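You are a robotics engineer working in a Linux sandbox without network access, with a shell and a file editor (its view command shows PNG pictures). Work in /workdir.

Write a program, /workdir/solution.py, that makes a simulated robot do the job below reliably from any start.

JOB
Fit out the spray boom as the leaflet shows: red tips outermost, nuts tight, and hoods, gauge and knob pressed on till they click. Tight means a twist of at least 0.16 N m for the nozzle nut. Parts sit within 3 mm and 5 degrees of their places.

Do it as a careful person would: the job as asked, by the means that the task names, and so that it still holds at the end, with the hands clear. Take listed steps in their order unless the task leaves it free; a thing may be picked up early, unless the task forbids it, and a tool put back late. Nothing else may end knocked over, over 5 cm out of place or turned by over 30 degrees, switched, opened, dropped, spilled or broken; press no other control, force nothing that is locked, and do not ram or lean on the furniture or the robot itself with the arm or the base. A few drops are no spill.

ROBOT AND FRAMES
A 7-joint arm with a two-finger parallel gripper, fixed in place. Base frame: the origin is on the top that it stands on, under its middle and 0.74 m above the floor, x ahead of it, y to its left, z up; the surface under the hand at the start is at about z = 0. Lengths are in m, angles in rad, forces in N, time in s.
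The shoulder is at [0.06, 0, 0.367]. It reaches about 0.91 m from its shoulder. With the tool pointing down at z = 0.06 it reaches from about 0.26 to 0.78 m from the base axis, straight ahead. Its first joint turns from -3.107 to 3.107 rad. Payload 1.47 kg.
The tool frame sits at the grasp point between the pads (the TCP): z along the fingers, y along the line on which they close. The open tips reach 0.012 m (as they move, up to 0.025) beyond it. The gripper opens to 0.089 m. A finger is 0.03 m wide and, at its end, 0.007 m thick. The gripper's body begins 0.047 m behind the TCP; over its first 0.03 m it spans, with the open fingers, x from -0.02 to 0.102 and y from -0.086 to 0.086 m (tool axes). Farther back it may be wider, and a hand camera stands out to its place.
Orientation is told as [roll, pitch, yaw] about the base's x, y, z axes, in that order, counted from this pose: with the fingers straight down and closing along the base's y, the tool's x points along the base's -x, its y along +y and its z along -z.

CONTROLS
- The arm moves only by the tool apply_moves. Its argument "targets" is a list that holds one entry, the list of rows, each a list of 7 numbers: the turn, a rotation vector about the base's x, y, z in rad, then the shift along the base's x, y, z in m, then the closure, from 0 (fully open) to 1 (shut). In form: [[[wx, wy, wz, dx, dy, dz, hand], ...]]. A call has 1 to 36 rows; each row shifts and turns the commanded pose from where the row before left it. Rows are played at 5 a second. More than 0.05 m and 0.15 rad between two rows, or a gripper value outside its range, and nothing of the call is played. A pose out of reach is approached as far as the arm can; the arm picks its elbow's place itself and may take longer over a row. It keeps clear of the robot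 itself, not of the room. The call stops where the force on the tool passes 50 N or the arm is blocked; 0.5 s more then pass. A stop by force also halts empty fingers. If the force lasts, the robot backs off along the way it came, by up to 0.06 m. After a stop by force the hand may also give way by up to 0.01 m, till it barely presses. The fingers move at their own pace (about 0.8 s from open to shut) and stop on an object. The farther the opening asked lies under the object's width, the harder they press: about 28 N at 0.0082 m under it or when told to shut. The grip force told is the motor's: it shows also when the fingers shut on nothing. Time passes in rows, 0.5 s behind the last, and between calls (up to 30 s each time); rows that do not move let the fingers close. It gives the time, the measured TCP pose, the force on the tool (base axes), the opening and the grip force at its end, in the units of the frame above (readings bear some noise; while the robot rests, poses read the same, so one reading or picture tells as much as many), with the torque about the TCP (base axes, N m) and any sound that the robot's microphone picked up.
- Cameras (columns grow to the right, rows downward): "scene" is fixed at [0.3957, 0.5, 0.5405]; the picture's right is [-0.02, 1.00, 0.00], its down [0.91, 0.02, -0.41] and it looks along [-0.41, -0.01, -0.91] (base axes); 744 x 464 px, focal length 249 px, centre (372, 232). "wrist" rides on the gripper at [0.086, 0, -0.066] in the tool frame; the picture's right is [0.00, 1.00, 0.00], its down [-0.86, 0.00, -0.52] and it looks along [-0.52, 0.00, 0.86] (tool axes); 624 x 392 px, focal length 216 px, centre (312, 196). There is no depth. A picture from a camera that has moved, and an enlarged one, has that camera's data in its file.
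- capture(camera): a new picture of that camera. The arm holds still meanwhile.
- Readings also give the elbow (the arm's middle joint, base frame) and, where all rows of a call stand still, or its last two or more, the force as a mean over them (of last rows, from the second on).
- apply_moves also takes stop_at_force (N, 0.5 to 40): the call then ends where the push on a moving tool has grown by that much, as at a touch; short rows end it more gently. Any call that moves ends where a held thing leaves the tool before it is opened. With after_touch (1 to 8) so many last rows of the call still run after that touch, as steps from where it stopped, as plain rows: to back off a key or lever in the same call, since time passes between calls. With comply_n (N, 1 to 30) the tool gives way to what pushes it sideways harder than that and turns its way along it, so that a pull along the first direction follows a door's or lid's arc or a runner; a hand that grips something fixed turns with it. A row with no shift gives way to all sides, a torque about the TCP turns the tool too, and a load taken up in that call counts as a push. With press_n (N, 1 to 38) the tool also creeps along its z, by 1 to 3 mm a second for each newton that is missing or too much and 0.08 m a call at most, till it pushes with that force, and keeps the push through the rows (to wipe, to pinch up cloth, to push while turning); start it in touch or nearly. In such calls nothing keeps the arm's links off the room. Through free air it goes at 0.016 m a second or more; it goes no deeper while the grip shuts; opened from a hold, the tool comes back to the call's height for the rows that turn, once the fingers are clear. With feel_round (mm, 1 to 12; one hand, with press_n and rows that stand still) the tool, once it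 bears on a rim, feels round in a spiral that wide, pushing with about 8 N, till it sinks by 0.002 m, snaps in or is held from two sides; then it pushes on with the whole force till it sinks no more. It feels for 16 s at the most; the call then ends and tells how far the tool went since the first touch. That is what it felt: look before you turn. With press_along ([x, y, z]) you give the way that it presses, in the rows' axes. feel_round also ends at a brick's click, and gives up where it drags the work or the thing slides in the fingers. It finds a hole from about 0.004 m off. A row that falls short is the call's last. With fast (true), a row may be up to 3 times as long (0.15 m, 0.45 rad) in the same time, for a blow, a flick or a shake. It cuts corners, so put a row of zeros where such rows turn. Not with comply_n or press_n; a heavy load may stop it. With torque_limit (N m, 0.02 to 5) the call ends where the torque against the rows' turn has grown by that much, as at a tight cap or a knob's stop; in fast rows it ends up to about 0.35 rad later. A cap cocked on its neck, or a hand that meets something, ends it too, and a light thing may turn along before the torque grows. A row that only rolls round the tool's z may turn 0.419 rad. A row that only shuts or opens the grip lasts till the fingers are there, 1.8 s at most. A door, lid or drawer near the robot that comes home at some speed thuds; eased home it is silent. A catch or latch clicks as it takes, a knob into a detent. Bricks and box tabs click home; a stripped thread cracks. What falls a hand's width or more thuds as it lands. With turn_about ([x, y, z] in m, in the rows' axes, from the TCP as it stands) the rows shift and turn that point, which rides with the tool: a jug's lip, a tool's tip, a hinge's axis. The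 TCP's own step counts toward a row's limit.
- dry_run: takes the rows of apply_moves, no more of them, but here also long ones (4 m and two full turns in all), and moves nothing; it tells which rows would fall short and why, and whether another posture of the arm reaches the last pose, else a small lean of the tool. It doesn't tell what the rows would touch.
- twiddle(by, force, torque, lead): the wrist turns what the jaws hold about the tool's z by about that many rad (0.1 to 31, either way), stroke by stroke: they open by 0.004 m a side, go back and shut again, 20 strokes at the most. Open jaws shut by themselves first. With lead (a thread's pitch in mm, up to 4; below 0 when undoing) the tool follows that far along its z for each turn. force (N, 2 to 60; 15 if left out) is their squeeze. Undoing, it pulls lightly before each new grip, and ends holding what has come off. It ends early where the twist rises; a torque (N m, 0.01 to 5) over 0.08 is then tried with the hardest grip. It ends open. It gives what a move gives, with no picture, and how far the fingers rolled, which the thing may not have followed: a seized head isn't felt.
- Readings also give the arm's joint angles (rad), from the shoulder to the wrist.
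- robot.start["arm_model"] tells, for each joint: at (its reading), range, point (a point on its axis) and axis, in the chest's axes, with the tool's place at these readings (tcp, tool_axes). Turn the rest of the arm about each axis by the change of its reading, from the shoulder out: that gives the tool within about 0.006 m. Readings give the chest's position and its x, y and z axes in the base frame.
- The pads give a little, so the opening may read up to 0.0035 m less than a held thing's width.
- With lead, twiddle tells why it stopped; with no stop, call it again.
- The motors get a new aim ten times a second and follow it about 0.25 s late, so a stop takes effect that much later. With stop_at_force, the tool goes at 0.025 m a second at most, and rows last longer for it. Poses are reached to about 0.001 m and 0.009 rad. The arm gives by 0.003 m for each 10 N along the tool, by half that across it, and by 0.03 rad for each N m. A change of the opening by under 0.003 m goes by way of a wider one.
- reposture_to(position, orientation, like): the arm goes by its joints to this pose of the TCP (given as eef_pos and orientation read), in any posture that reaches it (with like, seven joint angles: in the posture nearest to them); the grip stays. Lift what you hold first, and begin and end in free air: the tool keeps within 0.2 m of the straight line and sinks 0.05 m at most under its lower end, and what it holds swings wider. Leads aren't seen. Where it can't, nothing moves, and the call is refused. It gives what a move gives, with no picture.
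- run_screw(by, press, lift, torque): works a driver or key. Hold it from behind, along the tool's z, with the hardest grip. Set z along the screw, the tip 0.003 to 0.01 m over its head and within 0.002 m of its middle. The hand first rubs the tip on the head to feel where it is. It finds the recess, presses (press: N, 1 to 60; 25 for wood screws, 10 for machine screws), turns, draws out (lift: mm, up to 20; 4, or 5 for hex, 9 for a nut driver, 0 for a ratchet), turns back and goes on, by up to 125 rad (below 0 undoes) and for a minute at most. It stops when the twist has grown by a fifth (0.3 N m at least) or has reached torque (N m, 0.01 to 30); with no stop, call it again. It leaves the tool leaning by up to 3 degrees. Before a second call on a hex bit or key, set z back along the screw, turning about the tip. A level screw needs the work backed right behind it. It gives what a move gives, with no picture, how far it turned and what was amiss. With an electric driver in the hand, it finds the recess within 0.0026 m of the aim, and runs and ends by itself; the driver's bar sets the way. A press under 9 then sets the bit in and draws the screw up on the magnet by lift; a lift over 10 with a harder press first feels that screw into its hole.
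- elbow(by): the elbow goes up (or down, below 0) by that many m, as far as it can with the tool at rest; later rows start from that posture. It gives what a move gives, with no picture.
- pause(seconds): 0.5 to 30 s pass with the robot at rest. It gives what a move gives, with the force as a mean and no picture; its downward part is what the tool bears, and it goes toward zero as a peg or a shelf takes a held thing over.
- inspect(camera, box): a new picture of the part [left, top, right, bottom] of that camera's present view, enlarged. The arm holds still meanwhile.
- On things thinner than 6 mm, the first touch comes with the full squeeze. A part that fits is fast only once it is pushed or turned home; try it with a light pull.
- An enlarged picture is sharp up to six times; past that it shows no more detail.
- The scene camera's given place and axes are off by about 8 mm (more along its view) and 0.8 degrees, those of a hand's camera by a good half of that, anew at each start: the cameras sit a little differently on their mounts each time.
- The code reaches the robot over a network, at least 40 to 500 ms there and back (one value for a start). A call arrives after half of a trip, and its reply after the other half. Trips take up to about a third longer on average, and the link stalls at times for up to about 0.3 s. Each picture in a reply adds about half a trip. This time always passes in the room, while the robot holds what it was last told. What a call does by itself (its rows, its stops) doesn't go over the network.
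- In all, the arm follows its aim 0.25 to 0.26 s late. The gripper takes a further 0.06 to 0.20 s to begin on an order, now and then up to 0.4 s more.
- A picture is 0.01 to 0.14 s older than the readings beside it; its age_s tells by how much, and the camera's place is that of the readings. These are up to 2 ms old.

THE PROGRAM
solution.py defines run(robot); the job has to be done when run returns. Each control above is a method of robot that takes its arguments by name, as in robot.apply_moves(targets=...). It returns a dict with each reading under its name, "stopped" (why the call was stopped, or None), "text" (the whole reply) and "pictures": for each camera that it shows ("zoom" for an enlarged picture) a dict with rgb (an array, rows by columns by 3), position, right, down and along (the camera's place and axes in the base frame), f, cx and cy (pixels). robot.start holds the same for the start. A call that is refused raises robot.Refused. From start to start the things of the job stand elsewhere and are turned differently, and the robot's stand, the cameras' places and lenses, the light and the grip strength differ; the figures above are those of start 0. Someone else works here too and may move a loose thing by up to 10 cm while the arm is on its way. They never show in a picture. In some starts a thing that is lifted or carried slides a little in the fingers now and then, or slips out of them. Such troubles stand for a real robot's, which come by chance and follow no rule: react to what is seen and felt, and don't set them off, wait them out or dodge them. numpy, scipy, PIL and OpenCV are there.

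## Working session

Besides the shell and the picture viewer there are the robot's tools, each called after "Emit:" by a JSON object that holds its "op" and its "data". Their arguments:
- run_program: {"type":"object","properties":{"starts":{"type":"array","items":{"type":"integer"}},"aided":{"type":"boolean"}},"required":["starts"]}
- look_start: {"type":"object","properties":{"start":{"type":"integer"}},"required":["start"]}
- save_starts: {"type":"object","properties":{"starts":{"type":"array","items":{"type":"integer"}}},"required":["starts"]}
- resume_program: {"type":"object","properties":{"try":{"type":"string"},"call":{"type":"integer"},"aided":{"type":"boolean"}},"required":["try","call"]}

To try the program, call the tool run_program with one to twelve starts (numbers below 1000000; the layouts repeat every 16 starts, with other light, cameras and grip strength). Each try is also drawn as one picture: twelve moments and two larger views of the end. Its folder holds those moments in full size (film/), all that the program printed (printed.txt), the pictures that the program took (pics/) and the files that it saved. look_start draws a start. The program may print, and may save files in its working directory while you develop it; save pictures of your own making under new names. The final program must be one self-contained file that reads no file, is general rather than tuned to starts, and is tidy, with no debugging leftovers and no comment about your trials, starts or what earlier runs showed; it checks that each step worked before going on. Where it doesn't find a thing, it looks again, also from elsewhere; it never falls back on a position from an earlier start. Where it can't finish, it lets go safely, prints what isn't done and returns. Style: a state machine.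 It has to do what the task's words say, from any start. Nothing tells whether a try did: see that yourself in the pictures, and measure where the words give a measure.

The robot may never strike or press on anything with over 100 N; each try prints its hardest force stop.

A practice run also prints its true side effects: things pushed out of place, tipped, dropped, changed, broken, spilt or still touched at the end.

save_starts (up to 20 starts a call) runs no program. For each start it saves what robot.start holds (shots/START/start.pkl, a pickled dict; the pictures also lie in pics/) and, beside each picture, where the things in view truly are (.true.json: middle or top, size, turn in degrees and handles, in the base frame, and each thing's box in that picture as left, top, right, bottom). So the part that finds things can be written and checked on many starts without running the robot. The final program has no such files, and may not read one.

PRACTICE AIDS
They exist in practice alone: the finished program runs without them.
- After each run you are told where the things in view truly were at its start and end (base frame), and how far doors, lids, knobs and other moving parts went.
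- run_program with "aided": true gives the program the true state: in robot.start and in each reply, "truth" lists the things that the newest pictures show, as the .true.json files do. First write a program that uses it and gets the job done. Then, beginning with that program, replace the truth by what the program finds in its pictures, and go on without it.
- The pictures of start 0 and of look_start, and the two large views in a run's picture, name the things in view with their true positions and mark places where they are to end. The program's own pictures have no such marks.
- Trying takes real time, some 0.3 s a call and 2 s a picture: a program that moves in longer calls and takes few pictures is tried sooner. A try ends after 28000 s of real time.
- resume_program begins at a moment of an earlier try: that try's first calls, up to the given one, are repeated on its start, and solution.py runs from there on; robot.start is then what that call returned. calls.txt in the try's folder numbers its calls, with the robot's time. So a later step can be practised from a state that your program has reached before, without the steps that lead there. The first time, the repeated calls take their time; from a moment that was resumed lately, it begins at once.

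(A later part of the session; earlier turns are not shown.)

```bash
cd /workdir && cat src/c_arm.py src/d_eye.py
```

```text
# ---------------------------------------------------------------- hand and arm

OPEN_GAP = 0.0888
PAD_HALF_WIDTH = 0.015
HAND_BODY = boxes((-27, 27, -52, 52, -90, -47), (-38, 38, -55, 52, -180, -90), (-58, -30, -20, 20, -118, -76),
                  (72, 112, -20, 20, -97, -55), (38, 80, -8, 8, -125, -85))


class Unable(Exception):
    """A step cannot be done the way it was tried."""


class Slipped(Exception):
    """The held part has left the fingers."""


def finger_reach(gap):
    """How far the finger ends stand beyond the TCP; they swing on 55 mm links."""
    return np.sqrt(0.055 ** 2 - (gap / 2 - 0.009) ** 2) - 0.030


def finger_boxes(gap):
    """Both fingers in the tool frame: two ends, two middles, then the knuckles."""
    y, z = gap / 2 / MM, finger_reach(gap) / MM
    outline = [(15.5, 0, 7, 0, 15), (16, 0, 13, 15, 37), (20, 2, 23, 37, 50), (20, 2, 38, 50, 72), (7, 20, 47, 60, 90)]
    return boxes(*[(-x, x, side * (y + y0), side * (y + y1), z - z0, z - z1)
                   for x, y0, y1, z0, z1 in outline for side in (-1, 1)])


class Kinematics:
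    """Forward and inverse kinematics from the model that the robot reports."""

    def __init__(self, start):
        model = start["arm_model"]
        chest = np.array(start["chest position"])
        self.at = np.array(model["at"])
        self.low, self.high = np.array(model["range"]).T
        self.points = np.array(model["point"]) + chest
        self.axes = unit(np.array(model["axis"]))
        self.tcp = np.array(model["tcp"]) + chest
        self.tool = tool_axes(start["orientation"])

    def forward(self, q):
        """Tool positions, tool axes, joint points and joint axes for rows of joint angles."""
        turned, shift = np.tile(np.eye(3), (len(q), 1, 1)), np.zeros((len(q), 3))
        points, axes = [], []
        for j in range(7):
            points.append(turned @ self.points[j] + shift)
            axes.append(turned @ self.axes[j])
            turned = turned @ Rot.from_rotvec(np.outer(q[:, j] - self.at[j], self.axes[j])).as_matrix()
            shift = points[-1] - turned @ self.points[j]
        return turned @ self.tcp + shift, turned @ self.tool, np.stack(points, 1), np.stack(axes, 1)

    def solve(self, poses, seed=None):
        """Elbow-up joint angles for tool poses, and which of the poses they reach."""
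        p, R = np.array([pose.p for pose in poses]), np.array([pose.R for pose in poses])
        q = self.first_guess(p, R) if seed is None else np.tile(seed, (len(p), 1))
        for step in range(24):
            tcp, tool, points, axes = self.forward(q)
            miss = np.hstack([p - tcp, 0.3 * Rot.from_matrix(R @ tool.transpose(0, 2, 1)).as_rotvec()])
            Jt = np.concatenate([np.cross(axes, tcp[:, None] - points), 0.3 * axes], 2)
            J = Jt.transpose(0, 2, 1)
            pull = -q * [0, 0, 0.5, 0, 0.1, 0, 0] * (step < 16)
            rest = miss[..., None] - J @ pull[..., None]
            change = pull + (Jt @ np.linalg.solve(J @ Jt + 1e-4 * np.eye(6), rest))[..., 0]
            q += change / np.maximum(1, abs(change).max(1, keepdims=True) / 0.4)
        if seed is None:
            q[:, 6] = wrap(q[:, 6])
        margin = np.array([0.1, 0.1, 0.1, 0.15, 0.1, 0.1, 0.2])
        inside = ((q > self.low + margin) & (q < self.high - margin)).all(1) & (q[:, 3] > 0.62)
        return q, inside & (np.linalg.norm(miss, axis=1) < 0.001)

    def first_guess(self, p, R):
        wrist = p - 0.247 * R[:, :, 2] - self.points[0]
        out = np.hypot(wrist[:, 0], wrist[:, 1])
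        q = np.zeros((len(p), 7))
        q[:, 0] = np.arctan2(wrist[:, 1], wrist[:, 0])
        q[:, 1] = np.interp(out, [0.15, 0.35, 0.75], [0.0, 0.1, 1.2])
        q[:, 3] = np.interp(out, [0.15, 0.35, 0.75], [2.9, 2.6, 1.0])
        q[:, 5] = np.pi - q[:, 1] - q[:, 3]
        q[:, 6] = wrap(q[:, 0] - np.arctan2(R[:, 1, 0] + R[:, 0, 1], R[:, 0, 0] - R[:, 1, 1]))
        return q

    def links(self, q):
        """Points along the middle of the hand, of wrist and forearm, and of shoulder and upper arm."""
        tcp, tool, points, axes = (value[0] for value in self.forward(q[None]))
        hand = Pose(tcp, tool).out([(0, 0, -0.02), (0, 0, -0.08), (0, 0, -0.14), (0.065, 0, -0.08)])
        forearm = np.vstack([tcp - np.outer([0.2, 0.25], tool[:, 2]),
                             points[4] - np.outer([0, 0.06, 0.12, 0.2, 0.3], axes[4])])
        upper_arm = np.vstack([points[1] - np.outer([0.06], UP), np.linspace(points[1], points[3], 6)])
        return hand, forearm, upper_arm


class Arm:
    """The robot's controls, with the commanded pose, the grip and the sounds kept track of."""

    def __init__(self, robot):
        self.robot = robot
        self.holding = None     # width of the thing in the fingers
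        self.sounds = ""
        self.note(robot.start)
        self.aim = self.pose
        self.asked_gap = self.gap

    def note(self, reply):
        self.reply = reply
        self.pose = Pose(np.array(reply["eef_pos"], float), tool_axes(reply["orientation"]))
        self.joints = np.array(reply["joint angles"], float)
        self.gap = reply["finger_gap"]
        self.sounds += str(reply.get("heard", ""))

    def check_hold(self):
        if self.holding and self.gap < max(self.holding - 0.0045, self.asked_gap + 0.001):
            self.holding = None
            self.aim = self.pose
            raise Slipped()

    def play(self, rows, **options):
        closure = float(np.clip(1 - self.asked_gap / OPEN_GAP, 0, 1))
        self.note(self.robot.apply_moves(targets=[[[*map(float, row), closure] for row in rows]], **options))

    def line(self, goal, step=0.015, touch=None):
        """Move straight to a pose. With touch (N), stop at such a push and tell whether there was one."""
        start, shift = self.aim, goal.p - self.aim.p
        spin = Rot.from_matrix(goal.R @ start.R.T).as_rotvec()
        count = int(np.clip(np.ceil(max(np.linalg.norm(shift) / step, np.linalg.norm(spin) / 0.1)), 1, 34))
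        rows = [np.r_[spin, shift] / count] * count
        if touch:
            self.play(rows, stop_at_force=touch)
        else:
            self.play(rows + [np.zeros(6)] * int(np.linalg.norm(shift) > 0.004))
        stopped = bool(self.reply["stopped"])
        self.aim = goal
        if stopped and touch:
            self.aim = Pose(start.p + shift * ((self.pose.p - start.p) @ shift) / (shift @ shift), goal.R)
        self.check_hold()
        if (stopped and not touch) or np.linalg.norm(self.pose.p - self.aim.p) > 0.012:
            self.aim = self.pose
            raise Unable(f"the arm did not get there ({self.reply['stopped']})")
        return stopped

    def settle(self, goal, within, tries=3):
        """Correct the small error with which a pose was reached."""
        for _ in range(tries):
            miss = goal.p - self.pose.p
            if np.linalg.norm(miss) < within:
                return
            self.line(self.aim.shifted(0.7 * miss))

    def feel_for_hole(self, width):
        """Feel round in a spiral, pressing lightly down, till what is held sinks."""
        self.play([np.zeros(6)] * 3, press_n=8, feel_round=width / MM, press_along=[0, 0, -1])
        DEBUG("feel", self.reply["text"].split("chest axes")[-1][50:])
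        self.aim = Pose(self.pose.p, self.aim.R)
        self.check_hold()

    def grip(self, gap):
        self.asked_gap = float(np.clip(gap, 0, OPEN_GAP))
        self.play([np.zeros(6)] * 2)

    def let_go(self, gap):
        self.holding = None
        self.grip(gap)

    def swing(self, goal, joints):
        """Go to a pose by the joints; tells whether the robot took the order."""
        orientation = Rot.from_matrix(goal.R @ TOOL_DOWN).as_euler("xyz")
        try:
            self.note(self.robot.reposture_to(position=goal.p.tolist(), orientation=orientation.tolist(),
                                              like=joints.tolist()))
        except self.robot.Refused:
            DEBUG("refused", self.joints, joints)
            return False
        arrived = not self.reply["stopped"] and np.linalg.norm(self.pose.p - goal.p) < 0.008
        self.aim = goal if arrived else self.pose
        self.check_hold()
        if not arrived:
            raise Unable(f"the arm was stopped on its way ({self.reply['stopped']})")
        return True

    def can_follow(self, *goals):
        """Whether straight moves through these poses are in reach from here."""
        rows, last = [], self.aim
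        for goal in goals:
            rows.append([*Rot.from_matrix(goal.R @ last.R.T).as_rotvec().tolist(), *(goal.p - last.p).tolist(),
                         float(1 - self.asked_gap / OPEN_GAP)])
            last = goal
        return "would fall short" not in self.robot.dry_run(targets=[rows])["text"]

    def screw(self, angle, torque, pitch):
        """Turn what is between the fingers; tells whether the torque was reached."""
        self.holding = None
        self.note(self.robot.twiddle(by=angle, torque=torque, lead=pitch))
        self.aim, self.asked_gap = self.pose, self.gap
        DEBUG("screw", self.reply["fingers rolled"], self.pose.p)
        return "torque asked" in (self.reply["stopped"] or "")


# ---------------------------------------------------------------- pictures

class View:
    """A picture with its camera; the mount's error (shift and turn, in the camera's axes) is allowed for."""

    def __init__(self, picture, mount_error=np.zeros(6), tool=None, gap=OPEN_GAP):
        self.picture, self.tool, self.gap = picture, tool, gap
        self.rgb = np.asarray(picture["rgb"])
        self.f = picture["f"]
        self.centre = np.array([picture["cx"], picture["cy"]]) - 0.5
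        self.size = np.array(self.rgb.shape[1::-1])
        axes = np.stack([picture["right"], picture["down"], picture["along"]], 1)
        self.told = Pose(np.array(picture["position"], float), Rot.from_matrix(axes).as_matrix())
        self.correct(mount_error)

    def correct(self, mount_error):
        self.camera = Pose(self.told.out(mount_error[:3]), self.told.R @ Rot.from_rotvec(mount_error[3:]).as_matrix())

    def pixels(self, points):
        seen = self.camera.into(points)
        return seen[..., :2] / np.maximum(seen[..., 2:], 0.002) * self.f + self.centre

    def shows(self, points, border=2):
        pixels = self.pixels(points)
        return ((pixels >= border) & (pixels <= self.size - 1 - border)).all(-1)

    def rays(self, pixels):
        flat = (np.asarray(pixels) - self.centre) / self.f
        return unit(np.concatenate([flat, np.ones_like(flat[..., :1])], -1)) @ self.camera.R.T

    def at_height(self, pixels, height):
        rays = self.rays(pixels)
        return self.camera.p + rays * (height - self.camera.p[2]) / np.minimum(rays[..., 2:], -0.01)

    def behind_hand(self, points, margin):
        hand = np.concatenate([finger_boxes(self.gap), HAND_BODY[:1]])
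        return boxes_hide(self.tool.into(self.camera.p), self.tool.into(points), hand, margin)

    def logs(self, blur):
        return np.log(cv2.GaussianBlur(self.rgb.astype(np.float32), (0, 0), blur) + 10)

    def sample(self, image, points, outside=0.0):
        """The image's values at a two-dimensional array of points."""
        return cv2.remap(image, self.pixels(points).astype(np.float32), None, cv2.INTER_LINEAR, borderValue=outside)


class Eye:
    """The hand camera."""

    def __init__(self, robot, arm):
        self.robot, self.arm = robot, arm
        self.whole = robot.start["pictures"]["wrist"]
        told = View(self.whole).told
        self.mount = Pose(arm.pose.into(told.p), arm.pose.R.T @ told.R)
        self.mount_error = np.zeros(6)

    def tool_for(self, camera):
        axes = camera.R @ self.mount.R.T
        return Pose(camera.p - axes @ self.mount.p, axes)

    def view_of(self, picture):
        view = View(picture, self.mount_error, gap=self.arm.gap)
        view.tool = self.tool_for(view.told)
        return view

    def look(self):
        return self.view_of(self.robot.capture(camera="wrist")["pictures"]["wrist"])

    def look_at(self, point, radius):
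        """An enlarged picture of what lies within the radius of a point."""
        seen = self.mount.into(self.arm.pose.into(point))
        half = np.array([self.whole["cx"], self.whole["cy"]])
        depth = max(seen[2], 0.03)
        share = np.clip(self.whole["f"] * radius * np.linalg.norm(seen) / depth ** 2 / half[1], 1 / 6, 1)
        if share > 0.8:
            return self.look()
        middle = np.clip(half + self.whole["f"] * seen[:2] / depth, share * half, (2 - share) * half)
        box = np.round([*(middle - share * half), *(middle + share * half)]).astype(int).tolist()
        return self.view_of(self.robot.inspect(camera="wrist", box=box)["pictures"]["zoom"])


def table_grid(middle, half, pitch, height):
    ticks = np.arange(-round(half / pitch), round(half / pitch) + 1) * pitch
    x, y = np.meshgrid(middle[0] + ticks, middle[1] + ticks, indexing="ij")
    return np.stack([x, y, np.full_like(x, height)], -1)


def find_cradle(view, middle, half, yaws, pitch):
    """Match the wooden cradle and rack to a picture. Gives the boom's frame and how clear the match is."""
    logs = view.logs(0.8)
    wood = np.clip(logs[..., 0] - logs[..., 1], 0, 0.6)
    grid = table_grid(middle, half + 0.3, pitch, 0.015)
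    plan = view.sample(wood, grid, outside=float(np.median(wood)))
    patch = table_grid((0, 0), 0.31, pitch, 0.0119)

    def mean(image, where):
        return cv2.filter2D(image, -1, (where / where.sum()).reshape(patch.shape[:2]).astype(np.float32))

    best, frame = -np.inf, None
    for yaw in yaws:
        points = Pose.on_table(0, 0, yaw).into(patch.reshape(-1, 3))
        plank, pipe = box_distance(points, PLANKS), box_distance(points, PIPE)
        on, off = (plank < 0.001) & (pipe > 0.012), (plank > 0.004) & (plank < 0.04)
        spread = sum(mean(plan ** 2, where) - mean(plan, where) ** 2 for where in (on, off))
        match = (mean(plan, on) - mean(plan, off)) / np.sqrt(spread + 0.01)
        if match.max() > best:
            best, frame = match.max(), Pose.on_table(*grid.reshape(-1, 3)[match.argmax(), :2], yaw)
    return frame, best


def find_hole(view, expected, bore, search, pitch=0.0003):
    """The middle of a dark round hole in a level surface near the expected point, or None."""
    grid = table_grid(expected, bore / 2 + search, pitch, expected[2])
    if not view.shows(grid[::len(grid) - 1, ::len(grid) - 1]).all():
        return None
    red = view.sample(view.rgb[..., 0].astype(np.float32), grid)
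    around = np.percentile(red, 70)
    dark = np.clip((0.75 * around - red) / (0.45 * around + 1), 0, 1)
    count, labels, stats, _ = cv2.connectedComponentsWithStats((dark > 0).astype(np.uint8))
    for n in range(1, count):
        left, top, width, height = stats[n, :4]
        weight = dark * (labels == n)
        diameter = 2 * pitch * np.sqrt(weight.sum() / np.pi)
        whole = min(left, top) > 0 and max(left + width, top + height) < len(grid)
        if whole and abs(np.log(width / height)) < 0.22 and -0.0028 < diameter - bore < 0.0012:
            return np.tensordot(weight, grid, 2) / weight.sum()
    return None


def calibrate(views, boom, mount_error):
    """Fit the camera's mount and the rack's place to the rack's holes as several views show them.

    Gives the mount's error, the boom's frame and how many of the views agree with them.
    """
    x = np.r_[mount_error, boom.p[:2], np.arctan2(boom.R[1, 0], boom.R[0, 0])]
    for search, softness in ((0.012, 0.5), (0.005, 0.12)):
        sightings = []
        for view in views:
            view.correct(x[:6])
            holes = enumerate(zip(Pose.on_table(*x[6:]).out(RACK_HOLES), RACK_BORES))
            found = {n: find_hole(view, hole, bore, search) for n, (hole, bore) in holes
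                     if unit(view.camera.p - hole)[2] > 0.55}
            found = {n: view.pixels(hole) for n, hole in found.items() if hole is not None}
            if found:
                sightings.append((view, list(found), np.array(list(found.values()))))

        def misses(x):
            holes = Pose.on_table(*x[6:]).out(RACK_HOLES)
            for view, _, _ in sightings:
                view.correct(x[:6])
            return [(view.pixels(holes[numbers]) - pixels).ravel() for view, numbers, pixels in sightings]

        x = least_squares(lambda x: np.concatenate(misses(x) + [12 * x[:6]]), x,
                          loss="cauchy" if softness < 0.2 else "soft_l1", f_scale=softness, x_scale=MM).x
    agreeing = sum(len(miss) >= 6 and np.median(abs(miss)) < 0.25 for miss in misses(x))
    DEBUG("calibrate", (x * 1000).round(2), [(len(m) // 2, round(float(np.median(abs(m))), 2)) for m in misses(x)])
    for view in views:
        view.correct(x[:6])
    return x[:6], Pose.on_table(*x[6:]), agreeing
```

```bash
cd /workdir && cat src/e_find.py src/f_fit.py src/g_move.py
```

```text
# ---------------------------------------------------------------- finding things by their colour

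def table_colour(views, bench):
    """The table's colour, as logarithms; it serves as the white balance."""
    cells = bench.boom.out(table_grid((-0.1, 0.2), 0.3, 0.015, 0))
    return np.median(np.concatenate([view.sample(view.logs(2), cells)[view.shows(cells)] for view in views]), 0)


def colour_mask(view, colour, table):
    """Which pixels have one of the parts' colours."""
    logs = view.logs(0.7) - table.astype(np.float32)
    redder, yellower = logs[..., 0] - logs[..., 1], logs[..., 1] - logs[..., 2]
    if colour == "white":
        blue = view.rgb[..., 2]
        around = cv2.medianBlur(np.maximum(blue, int(0.85 * np.percentile(blue, 60))), 91)
        return (logs[..., 2] + table[2] - np.log(around + 10.0) > 0.17) & (redder + yellower < -0.1)
    return {"red": (redder - 0.5 * np.maximum(yellower, 0) > 0.33) & (logs[..., 0] > -1.3),
            "blue": (redder + yellower < -0.65) & (yellower < -0.3),
            "green": (0.5 * yellower - redder > 0.2) & (redder < -0.1) & (yellower > -0.08),
            "yellow": yellower - 2 * abs(redder - 0.07) > 0.25}[colour]


def find_leaflet(views, bench):
    """The leaflet's frame, from the white sheet's lower edge and the lower part of its sides."""
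    along, up = np.linspace(-0.2, 0.2, 21), np.linspace(0.01, 0.13, 10)
    edge = np.array([(0, y, 0) for y in along] + [(0, side * 0.21, z) for z in up for side in (-1, 1)])
    inward = np.array([(0, 0, 1)] * len(along) + [(0, -side, 0) for _ in up for side in (-1, 1)])
    lean = turn([0, 1, 0], LEAFLET_LEAN)
    whites = [view.logs(1) @ np.float32([-1, 0, 2]) for view in views]
    best = np.array([0.2, 0.0, 0.0])
    for steps, counts, width in (([0.007, 0.012, 0.04], [12, 22, 8], 0.012), ([0.002, 0.003, 0.01], [5, 5, 5], 0.004)):
        ticks = [middle + step * np.arange(-count, count + 1) for middle, step, count in zip(best, steps, counts)]
        guesses = np.stack(np.meshgrid(*ticks), -1).reshape(-1, 3)
        axes = Rot.from_rotvec(guesses[:, 2:] * UP).as_matrix() @ lean
        inside, outside = (bench.boom.out((edge + side * inward) @ axes.transpose(0, 2, 1) + guesses[:, None] * [1, 1, 0])
                           for side in (width, -width))
        steps_seen, seen = 0, 0.5
        for view, white in zip(views, whites):
            shown = view.shows(inside) & view.shows(outside)
            steps_seen += shown * np.clip((view.sample(white, inside) - view.sample(white, outside)) / 0.2, -1, 1)
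            seen += shown
        scores = (steps_seen / seen).mean(1)
        best = guesses[scores.argmax()]
    DEBUG("leaflet", best, scores.max())
    return Pose(bench.boom.out([*best[:2], 0]), bench.boom.R @ turn(UP, best[2])) if scores.max() > 0.3 else None


def silhouette(view, part):
    """The pixels that a part covers."""
    mask = np.zeros(view.rgb.shape[:2], np.uint8)
    for section in view.pixels(part.skin()).clip(-2000, 2000).reshape(len(part.kind.sections), -1, 2):
        cv2.fillConvexPoly(mask, cv2.convexHull((16 * section).astype(np.int32)), 1, shift=4)
    return mask > 0


def find_parts(view, bench, table):
    """The loose parts that a picture shows from above, roughly placed."""
    def on_open_table(mask):
        points = view.at_height(np.argwhere(mask)[:, ::-1], 0.002)
        hidden = view.behind_hand(points, 2 * MM) | bench.hides(view.camera.p, points, bench.loose(), 5 * MM, wood=False)
        mask[mask] = bench.on_table(points) & ~hidden
        return mask

    def stands_out(blob):
        around = on_open_table(cv2.dilate(blob, np.ones((15, 15))) > cv2.dilate(blob, np.ones((7, 7))))
        blue = view.rgb[..., 2]
        return around.any() and np.percentile(blue[blob > 0], 80) > 1.15 * np.percentile(blue[around], 93)

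    found = []
    for colour in dict.fromkeys(kind.colour for kind in KINDS):
        mask = on_open_table(colour_mask(view, colour, table)).astype(np.uint8)
        mask = cv2.morphologyEx(mask, cv2.MORPH_CLOSE, np.ones((3, 3)))
        for contour in cv2.findContours(mask, cv2.RETR_EXTERNAL, cv2.CHAIN_APPROX_SIMPLE)[0]:
            if cv2.contourArea(contour) > 6:
                blob = cv2.drawContours(np.zeros_like(mask), [contour], 0, 1, cv2.FILLED)
                if colour != "white" or stands_out(blob):
                    found += parts_in_blob(view, np.argwhere(blob)[:, ::-1], [k for k in KINDS if k.colour == colour])
    glints = [part for part in found for other in found if part.kind is STRAINER and other.kind is not STRAINER
              and np.linalg.norm(other.middle - part.middle) < other.kind.span + 2 * MM]
    return [part for part in found if part not in glints]


def parts_in_blob(view, pixels, kinds):
    """Tell from a patch of colour how many parts it is, and whether the small or the large kind."""
    ray = view.at_height(pixels.mean(0), 0.02) - view.camera.p
    area = len(pixels) * (ray @ view.camera.R[:, 2]) ** 3 / np.linalg.norm(ray) / view.f ** 2
    kind = kinds[-1] if area > 480 * MM ** 2 else kinds[0]
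    height = kind.height * (0.95 if kind.colour == "white" else 0.55)

    def part_at(pixels):
        return Part(kind, view.at_height(pixels.mean(0), height) + (kind.height / 2 - height) * UP)

    share = len(pixels) / max(silhouette(view, part_at(pixels)).sum(), 1)
    cut_off = pixels.min() == 0 or (pixels == view.size - 1).any()
    if unit(ray)[2] > -0.62 or cut_off or not (0.1 if kind is STRAINER else 0.25) < share < 3.5:
        return []
    longest = np.linalg.eigh(np.cov(pixels.T))[1][:, 1]
    return [part_at(piece) for piece in np.array_split(pixels[np.argsort(pixels @ longest)], max(1, int(share + 0.35)))]


# ---------------------------------------------------------------- measuring a part by its edges

def outline(part, eye):
    """Points on those edges of a part that face the eye, and the edges' directions there."""
    kind, foot, axis = part.kind, part.at(0), part.axis
    rise = (eye - foot) @ axis
    aside = eye - foot - rise * axis + 1e-9
    first = unit(aside)
    second = np.cross(axis, first)
    step = kind.span / 12
    points, directions = [], []
    for height, radius in kind.rims:
        angles = np.linspace(0, 2 * np.pi, max(24, int(2 * np.pi * radius / step)), endpoint=False)[:, None]
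        points.append(foot + height * axis + radius * (np.cos(angles) * first + np.sin(angles) * second))
        directions.append(np.cos(angles) * second - np.sin(angles) * first)
    for z0, r0, z1, r1 in kind.sections:
        slope = (r1 - r0) / (z1 - z0)
        cosine = (r0 + slope * (rise - z0)) / np.linalg.norm(aside)
        for side in (-1, 1) if abs(cosine) < 0.9 else ():
            radial = cosine * first + side * np.sqrt(1 - cosine ** 2) * second
            heights = np.arange(0.8 * step, z1 - z0 - step / 2, step)[:, None]
            points.append(foot + z0 * axis + r0 * radial + heights * (axis + slope * radial))
            directions.append(np.tile(unit(axis + slope * radial), (len(heights), 1)))
    points, directions = np.vstack(points), np.vstack(directions)
    surface = points - np.minimum(part.distance(points), 0)[:, None] * axis
    sight = surface[:, None] + unit(eye - points)[:, None] * np.geomspace(0.6 * MM, 2 * kind.span, 18)[:, None]
    clear = part.distance(sight.reshape(-1, 3)).reshape(len(points), -1).min(1) > -0.03 * MM
    return points[clear], directions[clear]


class Edges:
    """The edges in a close picture."""

    def __init__(self, view, bench, without):
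        self.view, self.bench, self.without = view, bench, without
        image = np.log(cv2.GaussianBlur(view.rgb.astype(np.float32), (0, 0), 1.1) + 25)
        self.slopes = [cv2.Sobel(image, cv2.CV_32F, x, 1 - x, scale=1 / 8) for x in (1, 0)]
        x, y = self.slopes
        grain = np.stack([(x * x - y * y).sum(2), 2 * (x * y).sum(2)], 2) / ((x * x + y * y).sum(2) + 0.03 ** 2)[..., None]
        self.grain = cv2.GaussianBlur(grain, (0, 0), 3) - 0.7 * cv2.GaussianBlur(grain, (0, 0), 9)

    def normals(self, points, directions):
        """The directions square to the edges, in space and in the picture."""
        along = unit(self.view.pixels(points + 0.1 * MM * directions) - self.view.pixels(points) + 1e-9)
        return unit(np.cross(directions, points - self.view.camera.p) + 1e-12), along[:, ::-1] * [1, -1]

    def sweep(self, part, shifts):
        """How well the part's outline lies on edges, for each of many shifts."""
        points, directions = outline(part, self.view.camera.p)
        x, y = self.normals(points, directions)[1].T
        moves = self.view.pixels(part.middle + shifts) - self.view.pixels(part.middle)
        places = self.view.pixels(points).astype(np.float32) + moves.astype(np.float32)[:, None]
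        grain = cv2.remap(self.grain, places, None, cv2.INTER_LINEAR).reshape(len(shifts), -1)
        return grain @ np.stack([x * x - y * y, 2 * x * y], 1).astype(np.float32).ravel() / len(points)

    def match(self, part, reach):
        """For each point of the outline that shows: its normal, the way to the nearest edge, and that edge's worth."""
        view = self.view
        points, directions = outline(part, view.camera.p)
        lifted = points + 4 * MM * unit(view.camera.p - points)
        shown = view.shows(points) & ~view.behind_hand(points, 0) & ~self.bench.hides(view.camera.p, lifted, self.without)
        if shown.mean() > 0.25:
            points, directions = points[shown], directions[shown]
        normals, flat = self.normals(points, directions)
        offsets = np.linspace(-2.5 * reach, 2.5 * reach, 41)
        x, y = (view.sample(slope, points[:, None] + offsets[:, None] * normals[:, None]) for slope in self.slopes)
        nx, ny = flat.T[:, :, None, None]
        strength = np.maximum(np.linalg.norm(x * nx + y * ny, axis=2) - 1.5 * np.linalg.norm(x * ny - y * nx, axis=2), 0)
        peak = (strength[:, 1:-1] >= strength[:, :-2]) & (strength[:, 1:-1] > strength[:, 2:])
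        worth = (strength ** 2 / (strength ** 2 + 0.022 ** 2) * np.exp(-0.5 * (offsets / reach) ** 2))[:, 1:-1] * peak
        return points, normals, offsets[1 + worth.argmax(1)], worth.max(1)


def refine(edges, guess, freedom):
    """Move a guessed part onto the edges of the pictures. Gives the part and its score, from 0 to 1.

    The rows of freedom are the shifts and turns (m, rad) by which the guess may well be wrong.
    """
    part, amounts = guess, np.zeros(len(freedom))
    for reach in guess.kind.roughness + guess.kind.span * np.array([0.08, 0.06, 0.04, 0.02, 0.01, 0, 0, 0]):
        points, normals, offsets, worth = map(np.concatenate, zip(*(e.match(part, reach) for e in edges)))
        slopes = np.hstack([normals, np.cross(points - part.middle, normals)]) @ freedom.T
        weighted = slopes.T * worth ** 2 / (1.5 * reach) ** 2
        amounts += np.linalg.solve(weighted @ slopes + np.eye(len(freedom)), weighted @ offsets - amounts)
        shift, spin = (amounts @ freedom).reshape(2, 3)
        part = Part(guess.kind, guess.middle + shift, Rot.from_rotvec(spin).apply(guess.axis))
    return part, worth.mean()


def freedom(sideways, upward, tilt):
    return np.diag([sideways * MM, sideways * MM, upward * MM, tilt, tilt, tilt])


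def measure(edges, guesses, spread, leeway, keep=3):
    """Slide each guess over the table by up to the spread, refine the most likely ones, and give the best."""
    ranked = []
    for guess in guesses:
        shifts = table_grid((0, 0), spread, guess.kind.span / 18, 0).reshape(-1, 3)
        scores = sum(e.sweep(guess, shifts) for e in edges)
        ranked.append((scores.max(), Part(guess.kind, guess.middle + shifts[scores.argmax()], guess.axis)))
    ranked.sort(key=lambda entry: -entry[0])
    return max((refine(edges, guess, leeway) for _, guess in ranked[:keep]), key=lambda fit: fit[1])


def resting_guesses(kind, place, floors, tilts):
    """The ways in which a part of this kind may lie at a place."""
    for floor in floors:
        for tilt in tilts:
            middle = np.array([*place[:2], floor + kind.resting_height(tilt)])
            for bearing in np.linspace(0, 2 * np.pi, max(1, round(28 * np.sin(tilt))), endpoint=False):
                yield Part(kind, middle, np.cos(tilt) * UP + np.sin(tilt) * level(bearing))


# ---------------------------------------------------------------- planning the arm's way

LINK_RADIUS = 0.05
AWKWARDNESS = np.array([0, 0, 0.6, 0, 0.4, 0, 0.1])     # for each joint, of one rad out of its middle
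BODY_SKIN = np.vstack([box_skin(box, 0.02) for box in HAND_BODY])


class Pilot:
    """Takes the hand from place to place, clear of what stands on the bench."""

    def __init__(self, arm, eye, bench, kinematics):
        self.arm, self.eye, self.bench, self.kinematics = arm, eye, bench, kinematics

    def room(self, points, without=()):
        """The least distance of these points from the table and the things on it."""
        return min(self.bench.distance(points, without).min(), points[:, 2].min())

    def arm_room(self, joints, without=()):
        """The least distance of the arm from the bench, and of the hand from the upper arm."""
        hand, forearm, upper_arm = self.kinematics.links(joints)
        from_itself = np.linalg.norm(np.vstack([hand, forearm[:2]])[:, None] - upper_arm, axis=2).min() - 0.07
        from_bench = self.bench.distance(np.vstack([forearm, upper_arm[3:]]), without, 0.1).min()
        return min(from_bench, forearm[:, 2].min(), from_itself) - LINK_RADIUS

    def rooms_along(self, start, end, load):
        """The room round hand, load and arm at postures evenly spaced between two sets of joint angles."""
        hand = np.vstack([box_corners(box) for box in (*finger_boxes(self.arm.gap), *HAND_BODY)]
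                         + ([load.skin()[::2]] if load else []))
        postures = np.linspace(start, end, 3 + int(abs(end - start) @ [14, 14, 8, 10, 5, 5, 2]))
        tcps, tools, _, _ = self.kinematics.forward(postures)
        return np.array([min(self.room(Pose(p, R).out(hand)), self.arm_room(q))
                         for p, R, q in zip(tcps, tools, postures)])

    def way_is_clear(self, start, end, load):
        rooms = self.rooms_along(start, end, load)
        return rooms.min() > min(0.025, 0.8 * rooms[0], 0.8 * rooms[-1], rooms[0] - MM)

    def swing(self, goal, joints):
        """Go to a pose by the joints or, if that is refused, by straight moves along the same way."""
        if not self.arm.swing(goal, joints):
            postures = np.linspace(self.arm.joints, joints, 2 + int(abs(joints - self.arm.joints).max() / 0.4))
            tcps, tools, _, _ = self.kinematics.forward(postures)
            for pose in [*map(Pose, tcps[1:-1], tools[1:-1]), goal]:
                self.arm.line(pose, step=0.03)

    def raised(self, pose, joints, height, farthest):
        """A pose at least this high and at an easy distance from the shoulder, with its joints; None if out of reach."""
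        foot = self.kinematics.points[0] * [1, 1, 0]
        offset = pose.p * [1, 1, 0] - foot
        out = np.clip(np.linalg.norm(offset), min(0.3, 1.25 * height), farthest)
        pose = Pose(foot + out * unit(offset) + max(height, pose.p[2]) * UP, pose.R)
        (joints,), (reached,) = self.kinematics.solve([pose], joints)
        return (pose, joints) if reached else None

    def travel(self, goal, joints, load=None):
        """Go to a pose by the joints, by way of higher poses where the direct way is not clear."""
        here = self.arm.joints
        if self.way_is_clear(here, joints, load):
            return self.swing(goal, joints)
        for height, farthest in ((0.18, 0.7), (0.24, 0.6), (0.26, 0.42), (0.38, 0.42), (0.45, 0.52)):
            first, second = (self.raised(*end, height, farthest) for end in ((self.arm.pose, here), (goal, joints)))
            for vias in filter(all, ([first], [second], [first, second])):
                postures = [here, *(posture for _, posture in vias), joints]
                if all(self.way_is_clear(a, b, load) for a, b in zip(postures, postures[1:])):
                    for via in vias:
                        self.swing(*via)
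                    return self.swing(goal, joints)
        raise Unable("no clear way for the arm")

    def point_camera(self, place, target, roll=None):
        """Bring the camera to a place, looking at the target; roll is the last joint's preferred angle."""
        along = unit(target - place)
        axes = np.stack([*across(along), along], 1)
        poses = [self.eye.tool_for(Pose(place, axes @ turn(UP, spin) @ turn([1, 0, 0], nod)))
                 for spin in np.radians(np.arange(0, 360, 20)) for nod in (0, -0.3)]
        joints, reached = self.kinematics.solve(poses)
        costs = abs(joints) @ AWKWARDNESS + (0.4 * abs(joints - self.arm.joints).max(1) + 0.4 * abs(joints[:, 6])
                                             if roll is None else 3 * abs(joints[:, 6] - roll))
        hand = np.vstack([BODY_SKIN] + [box_corners(box) for box in finger_boxes(self.arm.gap)])
        usable = (n for n in np.argsort(costs)
                  if reached[n] and min(self.room(poses[n].out(hand)), self.arm_room(joints[n])) > 0.025)
        for n in islice(usable, 2):
            try:
                self.travel(poses[n], joints[n])
                self.arm.line(poses[n])
                return True
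            except Unable as trouble:
                DEBUG("point_camera", trouble, self.arm.joints, joints[n])
                continue
        return False

    def watch(self, part, distance, slants, unlike=()):
        """Bring the camera to where it sees a part well, from another side than the given places."""
        skin = part.skin()[::3] + 2 * MM * UP
        camera = self.arm.pose.out(self.eye.mount.p)
        options = []
        for rank, slant in enumerate(slants):
            for bearing in np.radians(np.arange(0, 360, 30 if slant else 360)):
                way = np.cos(slant) * UP + np.sin(slant) * level(bearing)
                place = part.middle + distance * way
                hidden = self.bench.hides(place, skin, [part]).mean()
                if hidden < 0.55 and all(angle_between(way, unit(other - part.middle)) > 0.5 for other in unlike):
                    options.append((rank + 8 * hidden + np.linalg.norm(place - camera), place))
        return any(self.point_camera(place, part.middle) for _, place in sorted(options, key=lambda option: option[0]))
```

```bash
cd /workdir && cat src/h_scout.py src/i_plan.py
```

```text
# ---------------------------------------------------------------- looking round

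GOOD_FIT = 0.62
FAIR_FIT = 0.48
STANDING = freedom(3, 0.01, 1e-4)


class Scout:
    """Moves the camera about and keeps the knowledge of the bench up to date."""

    def __init__(self, eye, pilot, bench):
        self.eye, self.pilot, self.bench = eye, pilot, bench
        self.views = []
        self.table = None

    def look_from(self, place, target, roll=None):
        """A list with the picture from a place given in the boom's frame; empty if it is out of reach."""
        boom = self.bench.boom
        return [self.eye.look()] if self.pilot.point_camera(boom.out(place), boom.out(target), roll) else []

    def overviews(self, scene):
        yield View(scene)
        for bearing in (0, 0.9, -0.9, 1.8, -1.8):
            if self.pilot.point_camera(0.42 * level(bearing) + 0.46 * UP, 0.36 * level(bearing)):
                yield self.eye.look()

    def find_boom(self, scene):
        """Guess the cradle's place from an overview, and confirm it from straight above."""
        for overview in self.overviews(scene):
            guess, _ = find_cradle(overview, (0.1, 0), 0.6, np.radians(np.arange(0, 360, 5)), 0.008)
            self.bench.place_boom(guess)
            for view in self.look_from([-0.02, 0.04, 0.4], [-0.02, 0.04, 0]):
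                frame, clearness = find_cradle(view, guess.p, 0.07, guess.yaw + np.radians(np.arange(-6, 7)), 0.003)
                DEBUG("cradle", frame.p, frame.yaw, clearness)
                if clearness > 0.6:
                    self.bench.place_boom(frame)
                    self.views = [view]
                    return True
            self.bench.boom, self.bench.parts = None, []
        return False

    def calibrate(self):
        """Fit the camera's mount to all views so far; gives the number of views that agree."""
        self.eye.mount_error, frame, agreeing = calibrate(self.views, self.bench.boom, self.eye.mount_error)
        self.bench.place_boom(frame)
        return agreeing

    def plainly_shown(self, view, points, without=()):
        """Which points a picture shows steeply from above, with nothing in front of them."""
        return (view.shows(points, 20) & (unit(view.camera.p - points)[:, 2] > 0.75) & ~view.behind_hand(points, 8 * MM)
                & ~self.bench.hides(view.camera.p, points, without))

    def take_stock(self, view):
        """Bring the list of loose parts up to date with a picture."""
        unmatched = self.bench.loose()
        for seen in find_parts(view, self.bench, self.table):
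            sight = unit(seen.middle - view.camera.p)
            misses = {known: np.linalg.norm(np.cross(known.middle - seen.middle, sight))
                      for known in self.bench.loose() if known.kind.colour == seen.kind.colour}
            known = min(misses, key=misses.get, default=None)
            if known is None or misses[known] > max(known.kind.span, seen.kind.span) + 5 * MM:
                self.bench.parts.append(seen)
                continue
            unmatched = [part for part in unmatched if part is not known]
            plain = self.plainly_shown(view, seen.skin() + 2 * MM * UP, [known]).mean() > 0.9
            if (plain or seen.kind.span > known.kind.span) and (not known.measured or misses[known] > 0.6 * known.kind.span):
                known.become(seen, measured=False)
        for part in unmatched:
            if self.plainly_shown(view, part.skin() + 2 * MM * UP, [part]).all() and not part.measured:
                self.bench.parts.remove(part)

    def search(self, near, enough, height=0.33, seen_already=()):
        """Look over the table, outward from a place, till enough(distance of the nearest unseen spot) holds."""
        bench = self.bench
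        cells = bench.boom.out(table_grid((0, 0), 0.68, 0.02, 0.02).reshape(-1, 3))
        cells = cells[bench.on_table(cells) & (bench.distance(cells, bench.loose()) > 0.006)
                      & (np.linalg.norm(cells, axis=1) < 0.9)]
        for view in seen_already:
            self.take_stock(view)
            cells = cells[~self.plainly_shown(view, cells, bench.loose())]
        while len(cells) and not enough(np.linalg.norm(cells - near, axis=1).min()):
            first = cells[np.linalg.norm(cells - near, axis=1).argmin()]
            around = cells[np.linalg.norm(cells - first, axis=1) < 0.45 * height]
            target = around[np.linalg.norm(around - around.mean(0), axis=1).argmin()]
            if self.pilot.watch(Part(RED_TIP, target), height, (0, 0.35, 0.6)):
                view = self.eye.look()
                self.take_stock(view)
                self.views.append(view)
                cells = cells[~self.plainly_shown(view, cells, bench.loose())]
            cells = cells[np.linalg.norm(cells - target, axis=1) > 0.05]
            DEBUG("search", bench.boom.into(target), len(cells), [len(bench.loose(k)) for k in KINDS])

    def edges_of(self, part):
        return Edges(self.eye.look_at(part.middle, part.kind.span + 0.015), self.bench, [part])

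    def from_two_sides(self, part, first=()):
        """Close pictures of a part from above and from aside; the first may be there already."""
        edges = list(first)
        for slants in ((0, 0.3, 0.55), (0.6, 0.8, 0.4))[len(edges):]:
            if self.pilot.watch(part, 0.21, slants, [e.view.camera.p for e in edges]):
                edges.append(self.edges_of(part))
        if not edges:
            raise Unable("no place to look from")
        return edges

    def best_fit(self, edges, guesses, spread, leeway, keep=3):
        """The best fitting guess and its score, which is lowered where the part's colour is missing."""
        fit, score = measure(edges, guesses, spread, leeway, keep)
        if getattr(fit.kind, "colour", "white") != "white":
            shares = [colour_mask(e.view, fit.kind.colour, self.table)[silhouette(e.view, fit)] for e in edges]
            score *= min(1, max(share.sum() / max(len(share), 1) for share in shares) / 0.25)
        DEBUG("fit", getattr(fit.kind, "name", "post"), len(edges), fit.middle, score, DEBUG_TRUTH(fit))
        DEBUG_KEEP("fit", fit, edges, score)
        return fit, score

    def study(self, part):
        """Measure how a loose part stands or lies; tells whether it is there."""
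        if not self.pilot.watch(part, 0.21, (0, 0.3, 0.55, 0.8)):
            raise Unable("no place to look from")
        self.take_stock(self.eye.look())
        if part not in self.bench.parts:
            return False
        edges = self.from_two_sides(part, [self.edges_of(part)])
        floors = self.bench.floors(part)
        fit, score = self.best_fit(edges, resting_guesses(part.kind, part.middle, floors[:3:2], [0]), 0.014, STANDING)
        if score < GOOD_FIT:
            for kind in (kind for kind in KINDS if kind.colour == part.kind.colour):
                guesses = resting_guesses(kind, part.middle, floors, [0, *kind.tilts])
                fit, score = max((fit, score), self.best_fit(edges, guesses, 0.014, freedom(3, 2, 0.15), 8),
                                 key=lambda found: found[1] - 0.05 * (found[0].tilt > 0.01))
        if score > FAIR_FIT:
            part.become(fit)
        return score > FAIR_FIT

    def study_on_seat(self, part):
        """Measure how a part sits or is perched on its seat; tells whether it is there."""
        kind, place = part.kind, self.bench.seat(part.seat)
        guesses = resting_guesses(kind, place, np.arange(kind.home, 0.083, 0.005), [0, 0.3, 0.6])
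        fit, score = self.best_fit(self.from_two_sides(part), guesses, 0.008, freedom(3, 3, 0.15), 8)
        if score > FAIR_FIT:
            part.become(fit)
        return score > FAIR_FIT

    def confirm(self, part, leeway):
        """Measure a part anew from where the camera is; tells whether it is as it was thought to be."""
        fit, score = self.best_fit([self.edges_of(part)], [part], 0.003, leeway)
        if score > FAIR_FIT:
            part.become(fit)
        return score > FAIR_FIT

    def measure_seat(self, seat, edges, leeway=STANDING):
        """Correct a seat's place by the uppermost thing on it."""
        top = self.bench.stack(seat)[-1]
        fit, score = self.best_fit(edges, [top], 0.002, leeway)
        DEBUG("seat", seat, (fit.middle - top.middle) * 1000)
        if score > FAIR_FIT:
            self.bench.shift_seat(seat, fit.middle - top.middle)
        return score > FAIR_FIT


# ---------------------------------------------------------------- planning grips

HOVER = 0.05
SLANTS = np.radians(sorted(range(180, -180, -6), key=abs))


@dataclass
class Hold:
    """A way to have a part between the fingers."""
    part: Part      # in the tool frame
    width: float
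    cost: float = 0.0


@dataclass
class Stance:
    """Where the hand takes or leaves a part, and how far it is open there."""
    pose: Pose
    opening: float
    cost: float


@cache
def holds(kind, band, slant):
    """The sound holds on one of a kind's bands with its axis at this slant to the fingers, the best first."""
    low, high, width = kind.bands[band]
    axis = np.array([np.sin(slant), 0, -np.cos(slant)])
    end = finger_reach(width)
    contact = np.linspace(low, high, 19)[:, None] * axis
    rings = np.vstack([np.linspace(*section.reshape(2, 2), 8) for section in kind.sections])
    flanges = ring_points(np.zeros(3), axis, rings, 90).reshape(-1, 3)
    flanges = flanges[flanges[:, 1] > width / 2 + 0.4 * MM]

    def inset(points):
        return np.minimum(PAD_HALF_WIDTH - abs(points[:, 0]), end - points[:, 2])

    found = []
    for aside in (0, 6, -6, 11, -11, 14, -14):
        sound = []
        for depth in np.arange(-4, 14, 0.5):
            foot = np.array([aside * MM, 0, end - depth * MM]) - contact.mean(0)
            gripped = np.clip(inset(foot + contact) / (0.1 * width), 0, 1).mean() * (high - low)
            if gripped > MM + 0.08 * width and (inset(foot + flanges) < -1.2 * MM).all():
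                cost = 2 * max(0, 1 - gripped / min(high - low, 0.012)) + 0.04 * abs(aside) + 0.01 * depth
                sound.append(Hold(Part(kind, foot + kind.height / 2 * axis, axis), width, cost))
        if sound:
            best = np.argmin([hold.cost for hold in sound])
            found += [sound[n] for n in sorted({0, best // 2, best})]
    return sorted(found, key=lambda hold: hold.cost)


@cache
def hand_skins(gap):
    """Points on the hand, from the finger ends back, each lot with the room that it needs."""
    fingers = finger_boxes(gap)
    return [(np.vstack([box_skin(box, pitch * MM) for box in solid]), margin * MM)
            for solid, pitch, margin in ((fingers[:2], 4, 1.5), (fingers[2:], 8, 3), (HAND_BODY, 12, 6))]


def way_out(pose):
    """The steepest way up on which open fingers pass the part between them."""
    closing = pose.R[:, 1]
    return unit(UP - closing[2] * closing)


def tool_round(part, held, spin):
    """The tool's axes that bring a held part's axis onto a given part's, spun about it."""
    first, second = across(part.axis)
    closing = np.cos(spin) * first + np.sin(spin) * second
    own = unit(np.array([0, 1, 0]) - held.axis[1] * held.axis)
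    return (np.stack([part.axis, closing, np.cross(part.axis, closing)], 1)
            @ np.stack([held.axis, own, np.cross(held.axis, own)]))


class Planner:
    """Chooses how to hold a part, so that it can be both taken where it is and left where it is to go."""

    def __init__(self, pilot):
        self.pilot, self.bench, self.kinematics = pilot, pilot.bench, pilot.kinematics
        self.failed = []    # tool poses at which something went wrong

    def postures(self, part, held):
        """The tool's axes at which the arm reaches a part, each with joints and cost, the best first."""
        axes = [tool_round(part, held, spin) for spin in np.radians(np.arange(0, 360, 6))]
        poses = [Pose(part.middle - R @ held.middle, R) for R in axes if R[2, 2] < 0.05 and abs(R[2, 1]) < 0.6]
        if not poses:
            return []
        joints, reached = self.kinematics.solve(poses + [pose.shifted(HOVER * UP) for pose in poses])
        low, high = np.split(joints, 2)
        usable = reached.reshape(2, -1).all(0) & (abs(high - low).max(1) < 0.7)
        return sorted(((pose.R, q, abs(q) @ AWKWARDNESS + 1 + pose.R[2, 2] + 2 * abs(pose.R[2, 1]))
                       for pose, q, use in zip(poses, low, usable) if use), key=lambda posture: posture[2])

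    def spare_room(self, pose, gap, without):
        """By how much the hand is farther from the things on the bench than it has to be."""
        skins = [(pose.out(skin), margin) for skin, margin in hand_skins(round(gap, 3))]
        if any(skin[:, 2].min() < margin for skin, margin in skins):
            return -1.0
        spare = np.inf
        for skin, margin in skins:
            spare = min(spare, self.bench.distance(skin, without, 0.02).min() - margin)
            if spare < 0:
                break
        return spare

    def stance(self, part, hold, postures=None):
        """The best stance for having a part, held in this way, at its pose; None if there is none."""
        best = None
        for R, joints, cost in self.postures(part, hold.part) if postures is None else postures:
            if best and cost > best.cost:
                break
            pose = Pose(part.middle - R @ hold.part.middle, R)
            cost += 1.5 * sum(np.linalg.norm(pose.p - other.p) < 0.04 and np.trace(R.T @ other.R) > 2.8
                              for other in self.failed)
            options = []
            for play, risk in ((0.012, 0), (0.006, 0.5)):
                spare = self.spare_room(pose, hold.width + play, [part])
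                if spare > 0:
                    options.append((risk + 1.5 * max(0, 1 - spare / 0.007), hold.width + play))
                if spare > 0.007:
                    break
            if options and self.pilot.arm_room(joints, [part]) > 0.008:
                camera = pose.out(self.pilot.eye.mount.p) + HOVER * UP
                cost += min(options)[0] + self.bench.hides(camera, part.skin()[::4] + 2 * MM * UP, [part, *self.bench.stack(part.seat)]).mean()
                if best is None or cost < best.cost:
                    best = Stance(pose, min(options)[1], cost)
        return best

    def resting_places(self, part):
        """Poses on open table at which a part can be left: upright, or else lying with its top toward the robot."""
        bench, foot = self.bench, self.kinematics.points[0] * [1, 1, 0]
        spots = bench.boom.out(table_grid((0, 0), 0.6, 0.03, 0).reshape(-1, 3))
        spots = spots[(box_distance(bench.boom.into(spots), TABLE) < -0.07)
                      & (abs(np.linalg.norm(spots - foot, axis=1) - 0.5) < 0.17)]
        for tilt in dict.fromkeys((0, part.kind.tilts[0], np.pi / 2)):
            options = []
            for swerve in (-1.2, -0.6, 0.6, 1.2) if tilt else (0,):
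                ways = unit(foot - spots) @ turn(UP, swerve)
                room = np.min([bench.distance(spots + along * np.sin(tilt) * ways + 0.01 * UP, [part], 0.1)
                               for along in (0, 0.06, 0.12, 0.18)], 0)
                merit = room - 0.03 * np.linalg.norm(spots - part.middle, axis=1)
                options += [(merit[n], spots[n], ways[n]) for n in np.flatnonzero(room > part.kind.span + 0.015)]
            options.sort(key=lambda option: -option[0])
            for _, spot, way in options[:20:5]:
                yield Part(part.kind, spot + part.kind.resting_height(tilt) * UP, np.cos(tilt) * UP + np.sin(tilt) * way)

    def plan(self, part, goal):
        """The hold and the stance for picking that best get a part to its goal; None if there are none."""
        best, least = None, np.inf
        for slant, band in product(SLANTS, range(1 if goal.seat else len(part.kind.bands))):
            options = [hold for hold in holds(part.kind, band, slant) if 3 * abs(slant) + hold.cost + 0.3 < least]
            picks = options and self.postures(part, options[0].part)
            places = picks and self.postures(goal, options[0].part)
            for hold in options if places else ():
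                if 3 * abs(slant) + hold.cost + 0.3 > least:
                    break
                pick = self.stance(part, hold, picks)
                place = pick and self.stance(goal, hold, places)
                if place and (cost := 3 * abs(slant) + hold.cost + pick.cost + place.cost) < least:
                    best, least = (hold, pick), cost
        DEBUG("plan", part.kind.name, least)
        return best

    def in_the_way(self, part, goal):
        """The loose part, if any, that has to be moved first: nearer ones are left out till there is a plan."""
        everything = self.bench.parts
        others = sorted(self.bench.loose(), key=lambda other: np.linalg.norm(other.middle - part.middle))[1:5]
        for count, other in enumerate(others, 1):
            self.bench.parts = [thing for thing in everything if thing not in others[:count]]
            plan = self.plan(part, goal)
            self.bench.parts = everything
            if plan:
                return [other]
        return []
```

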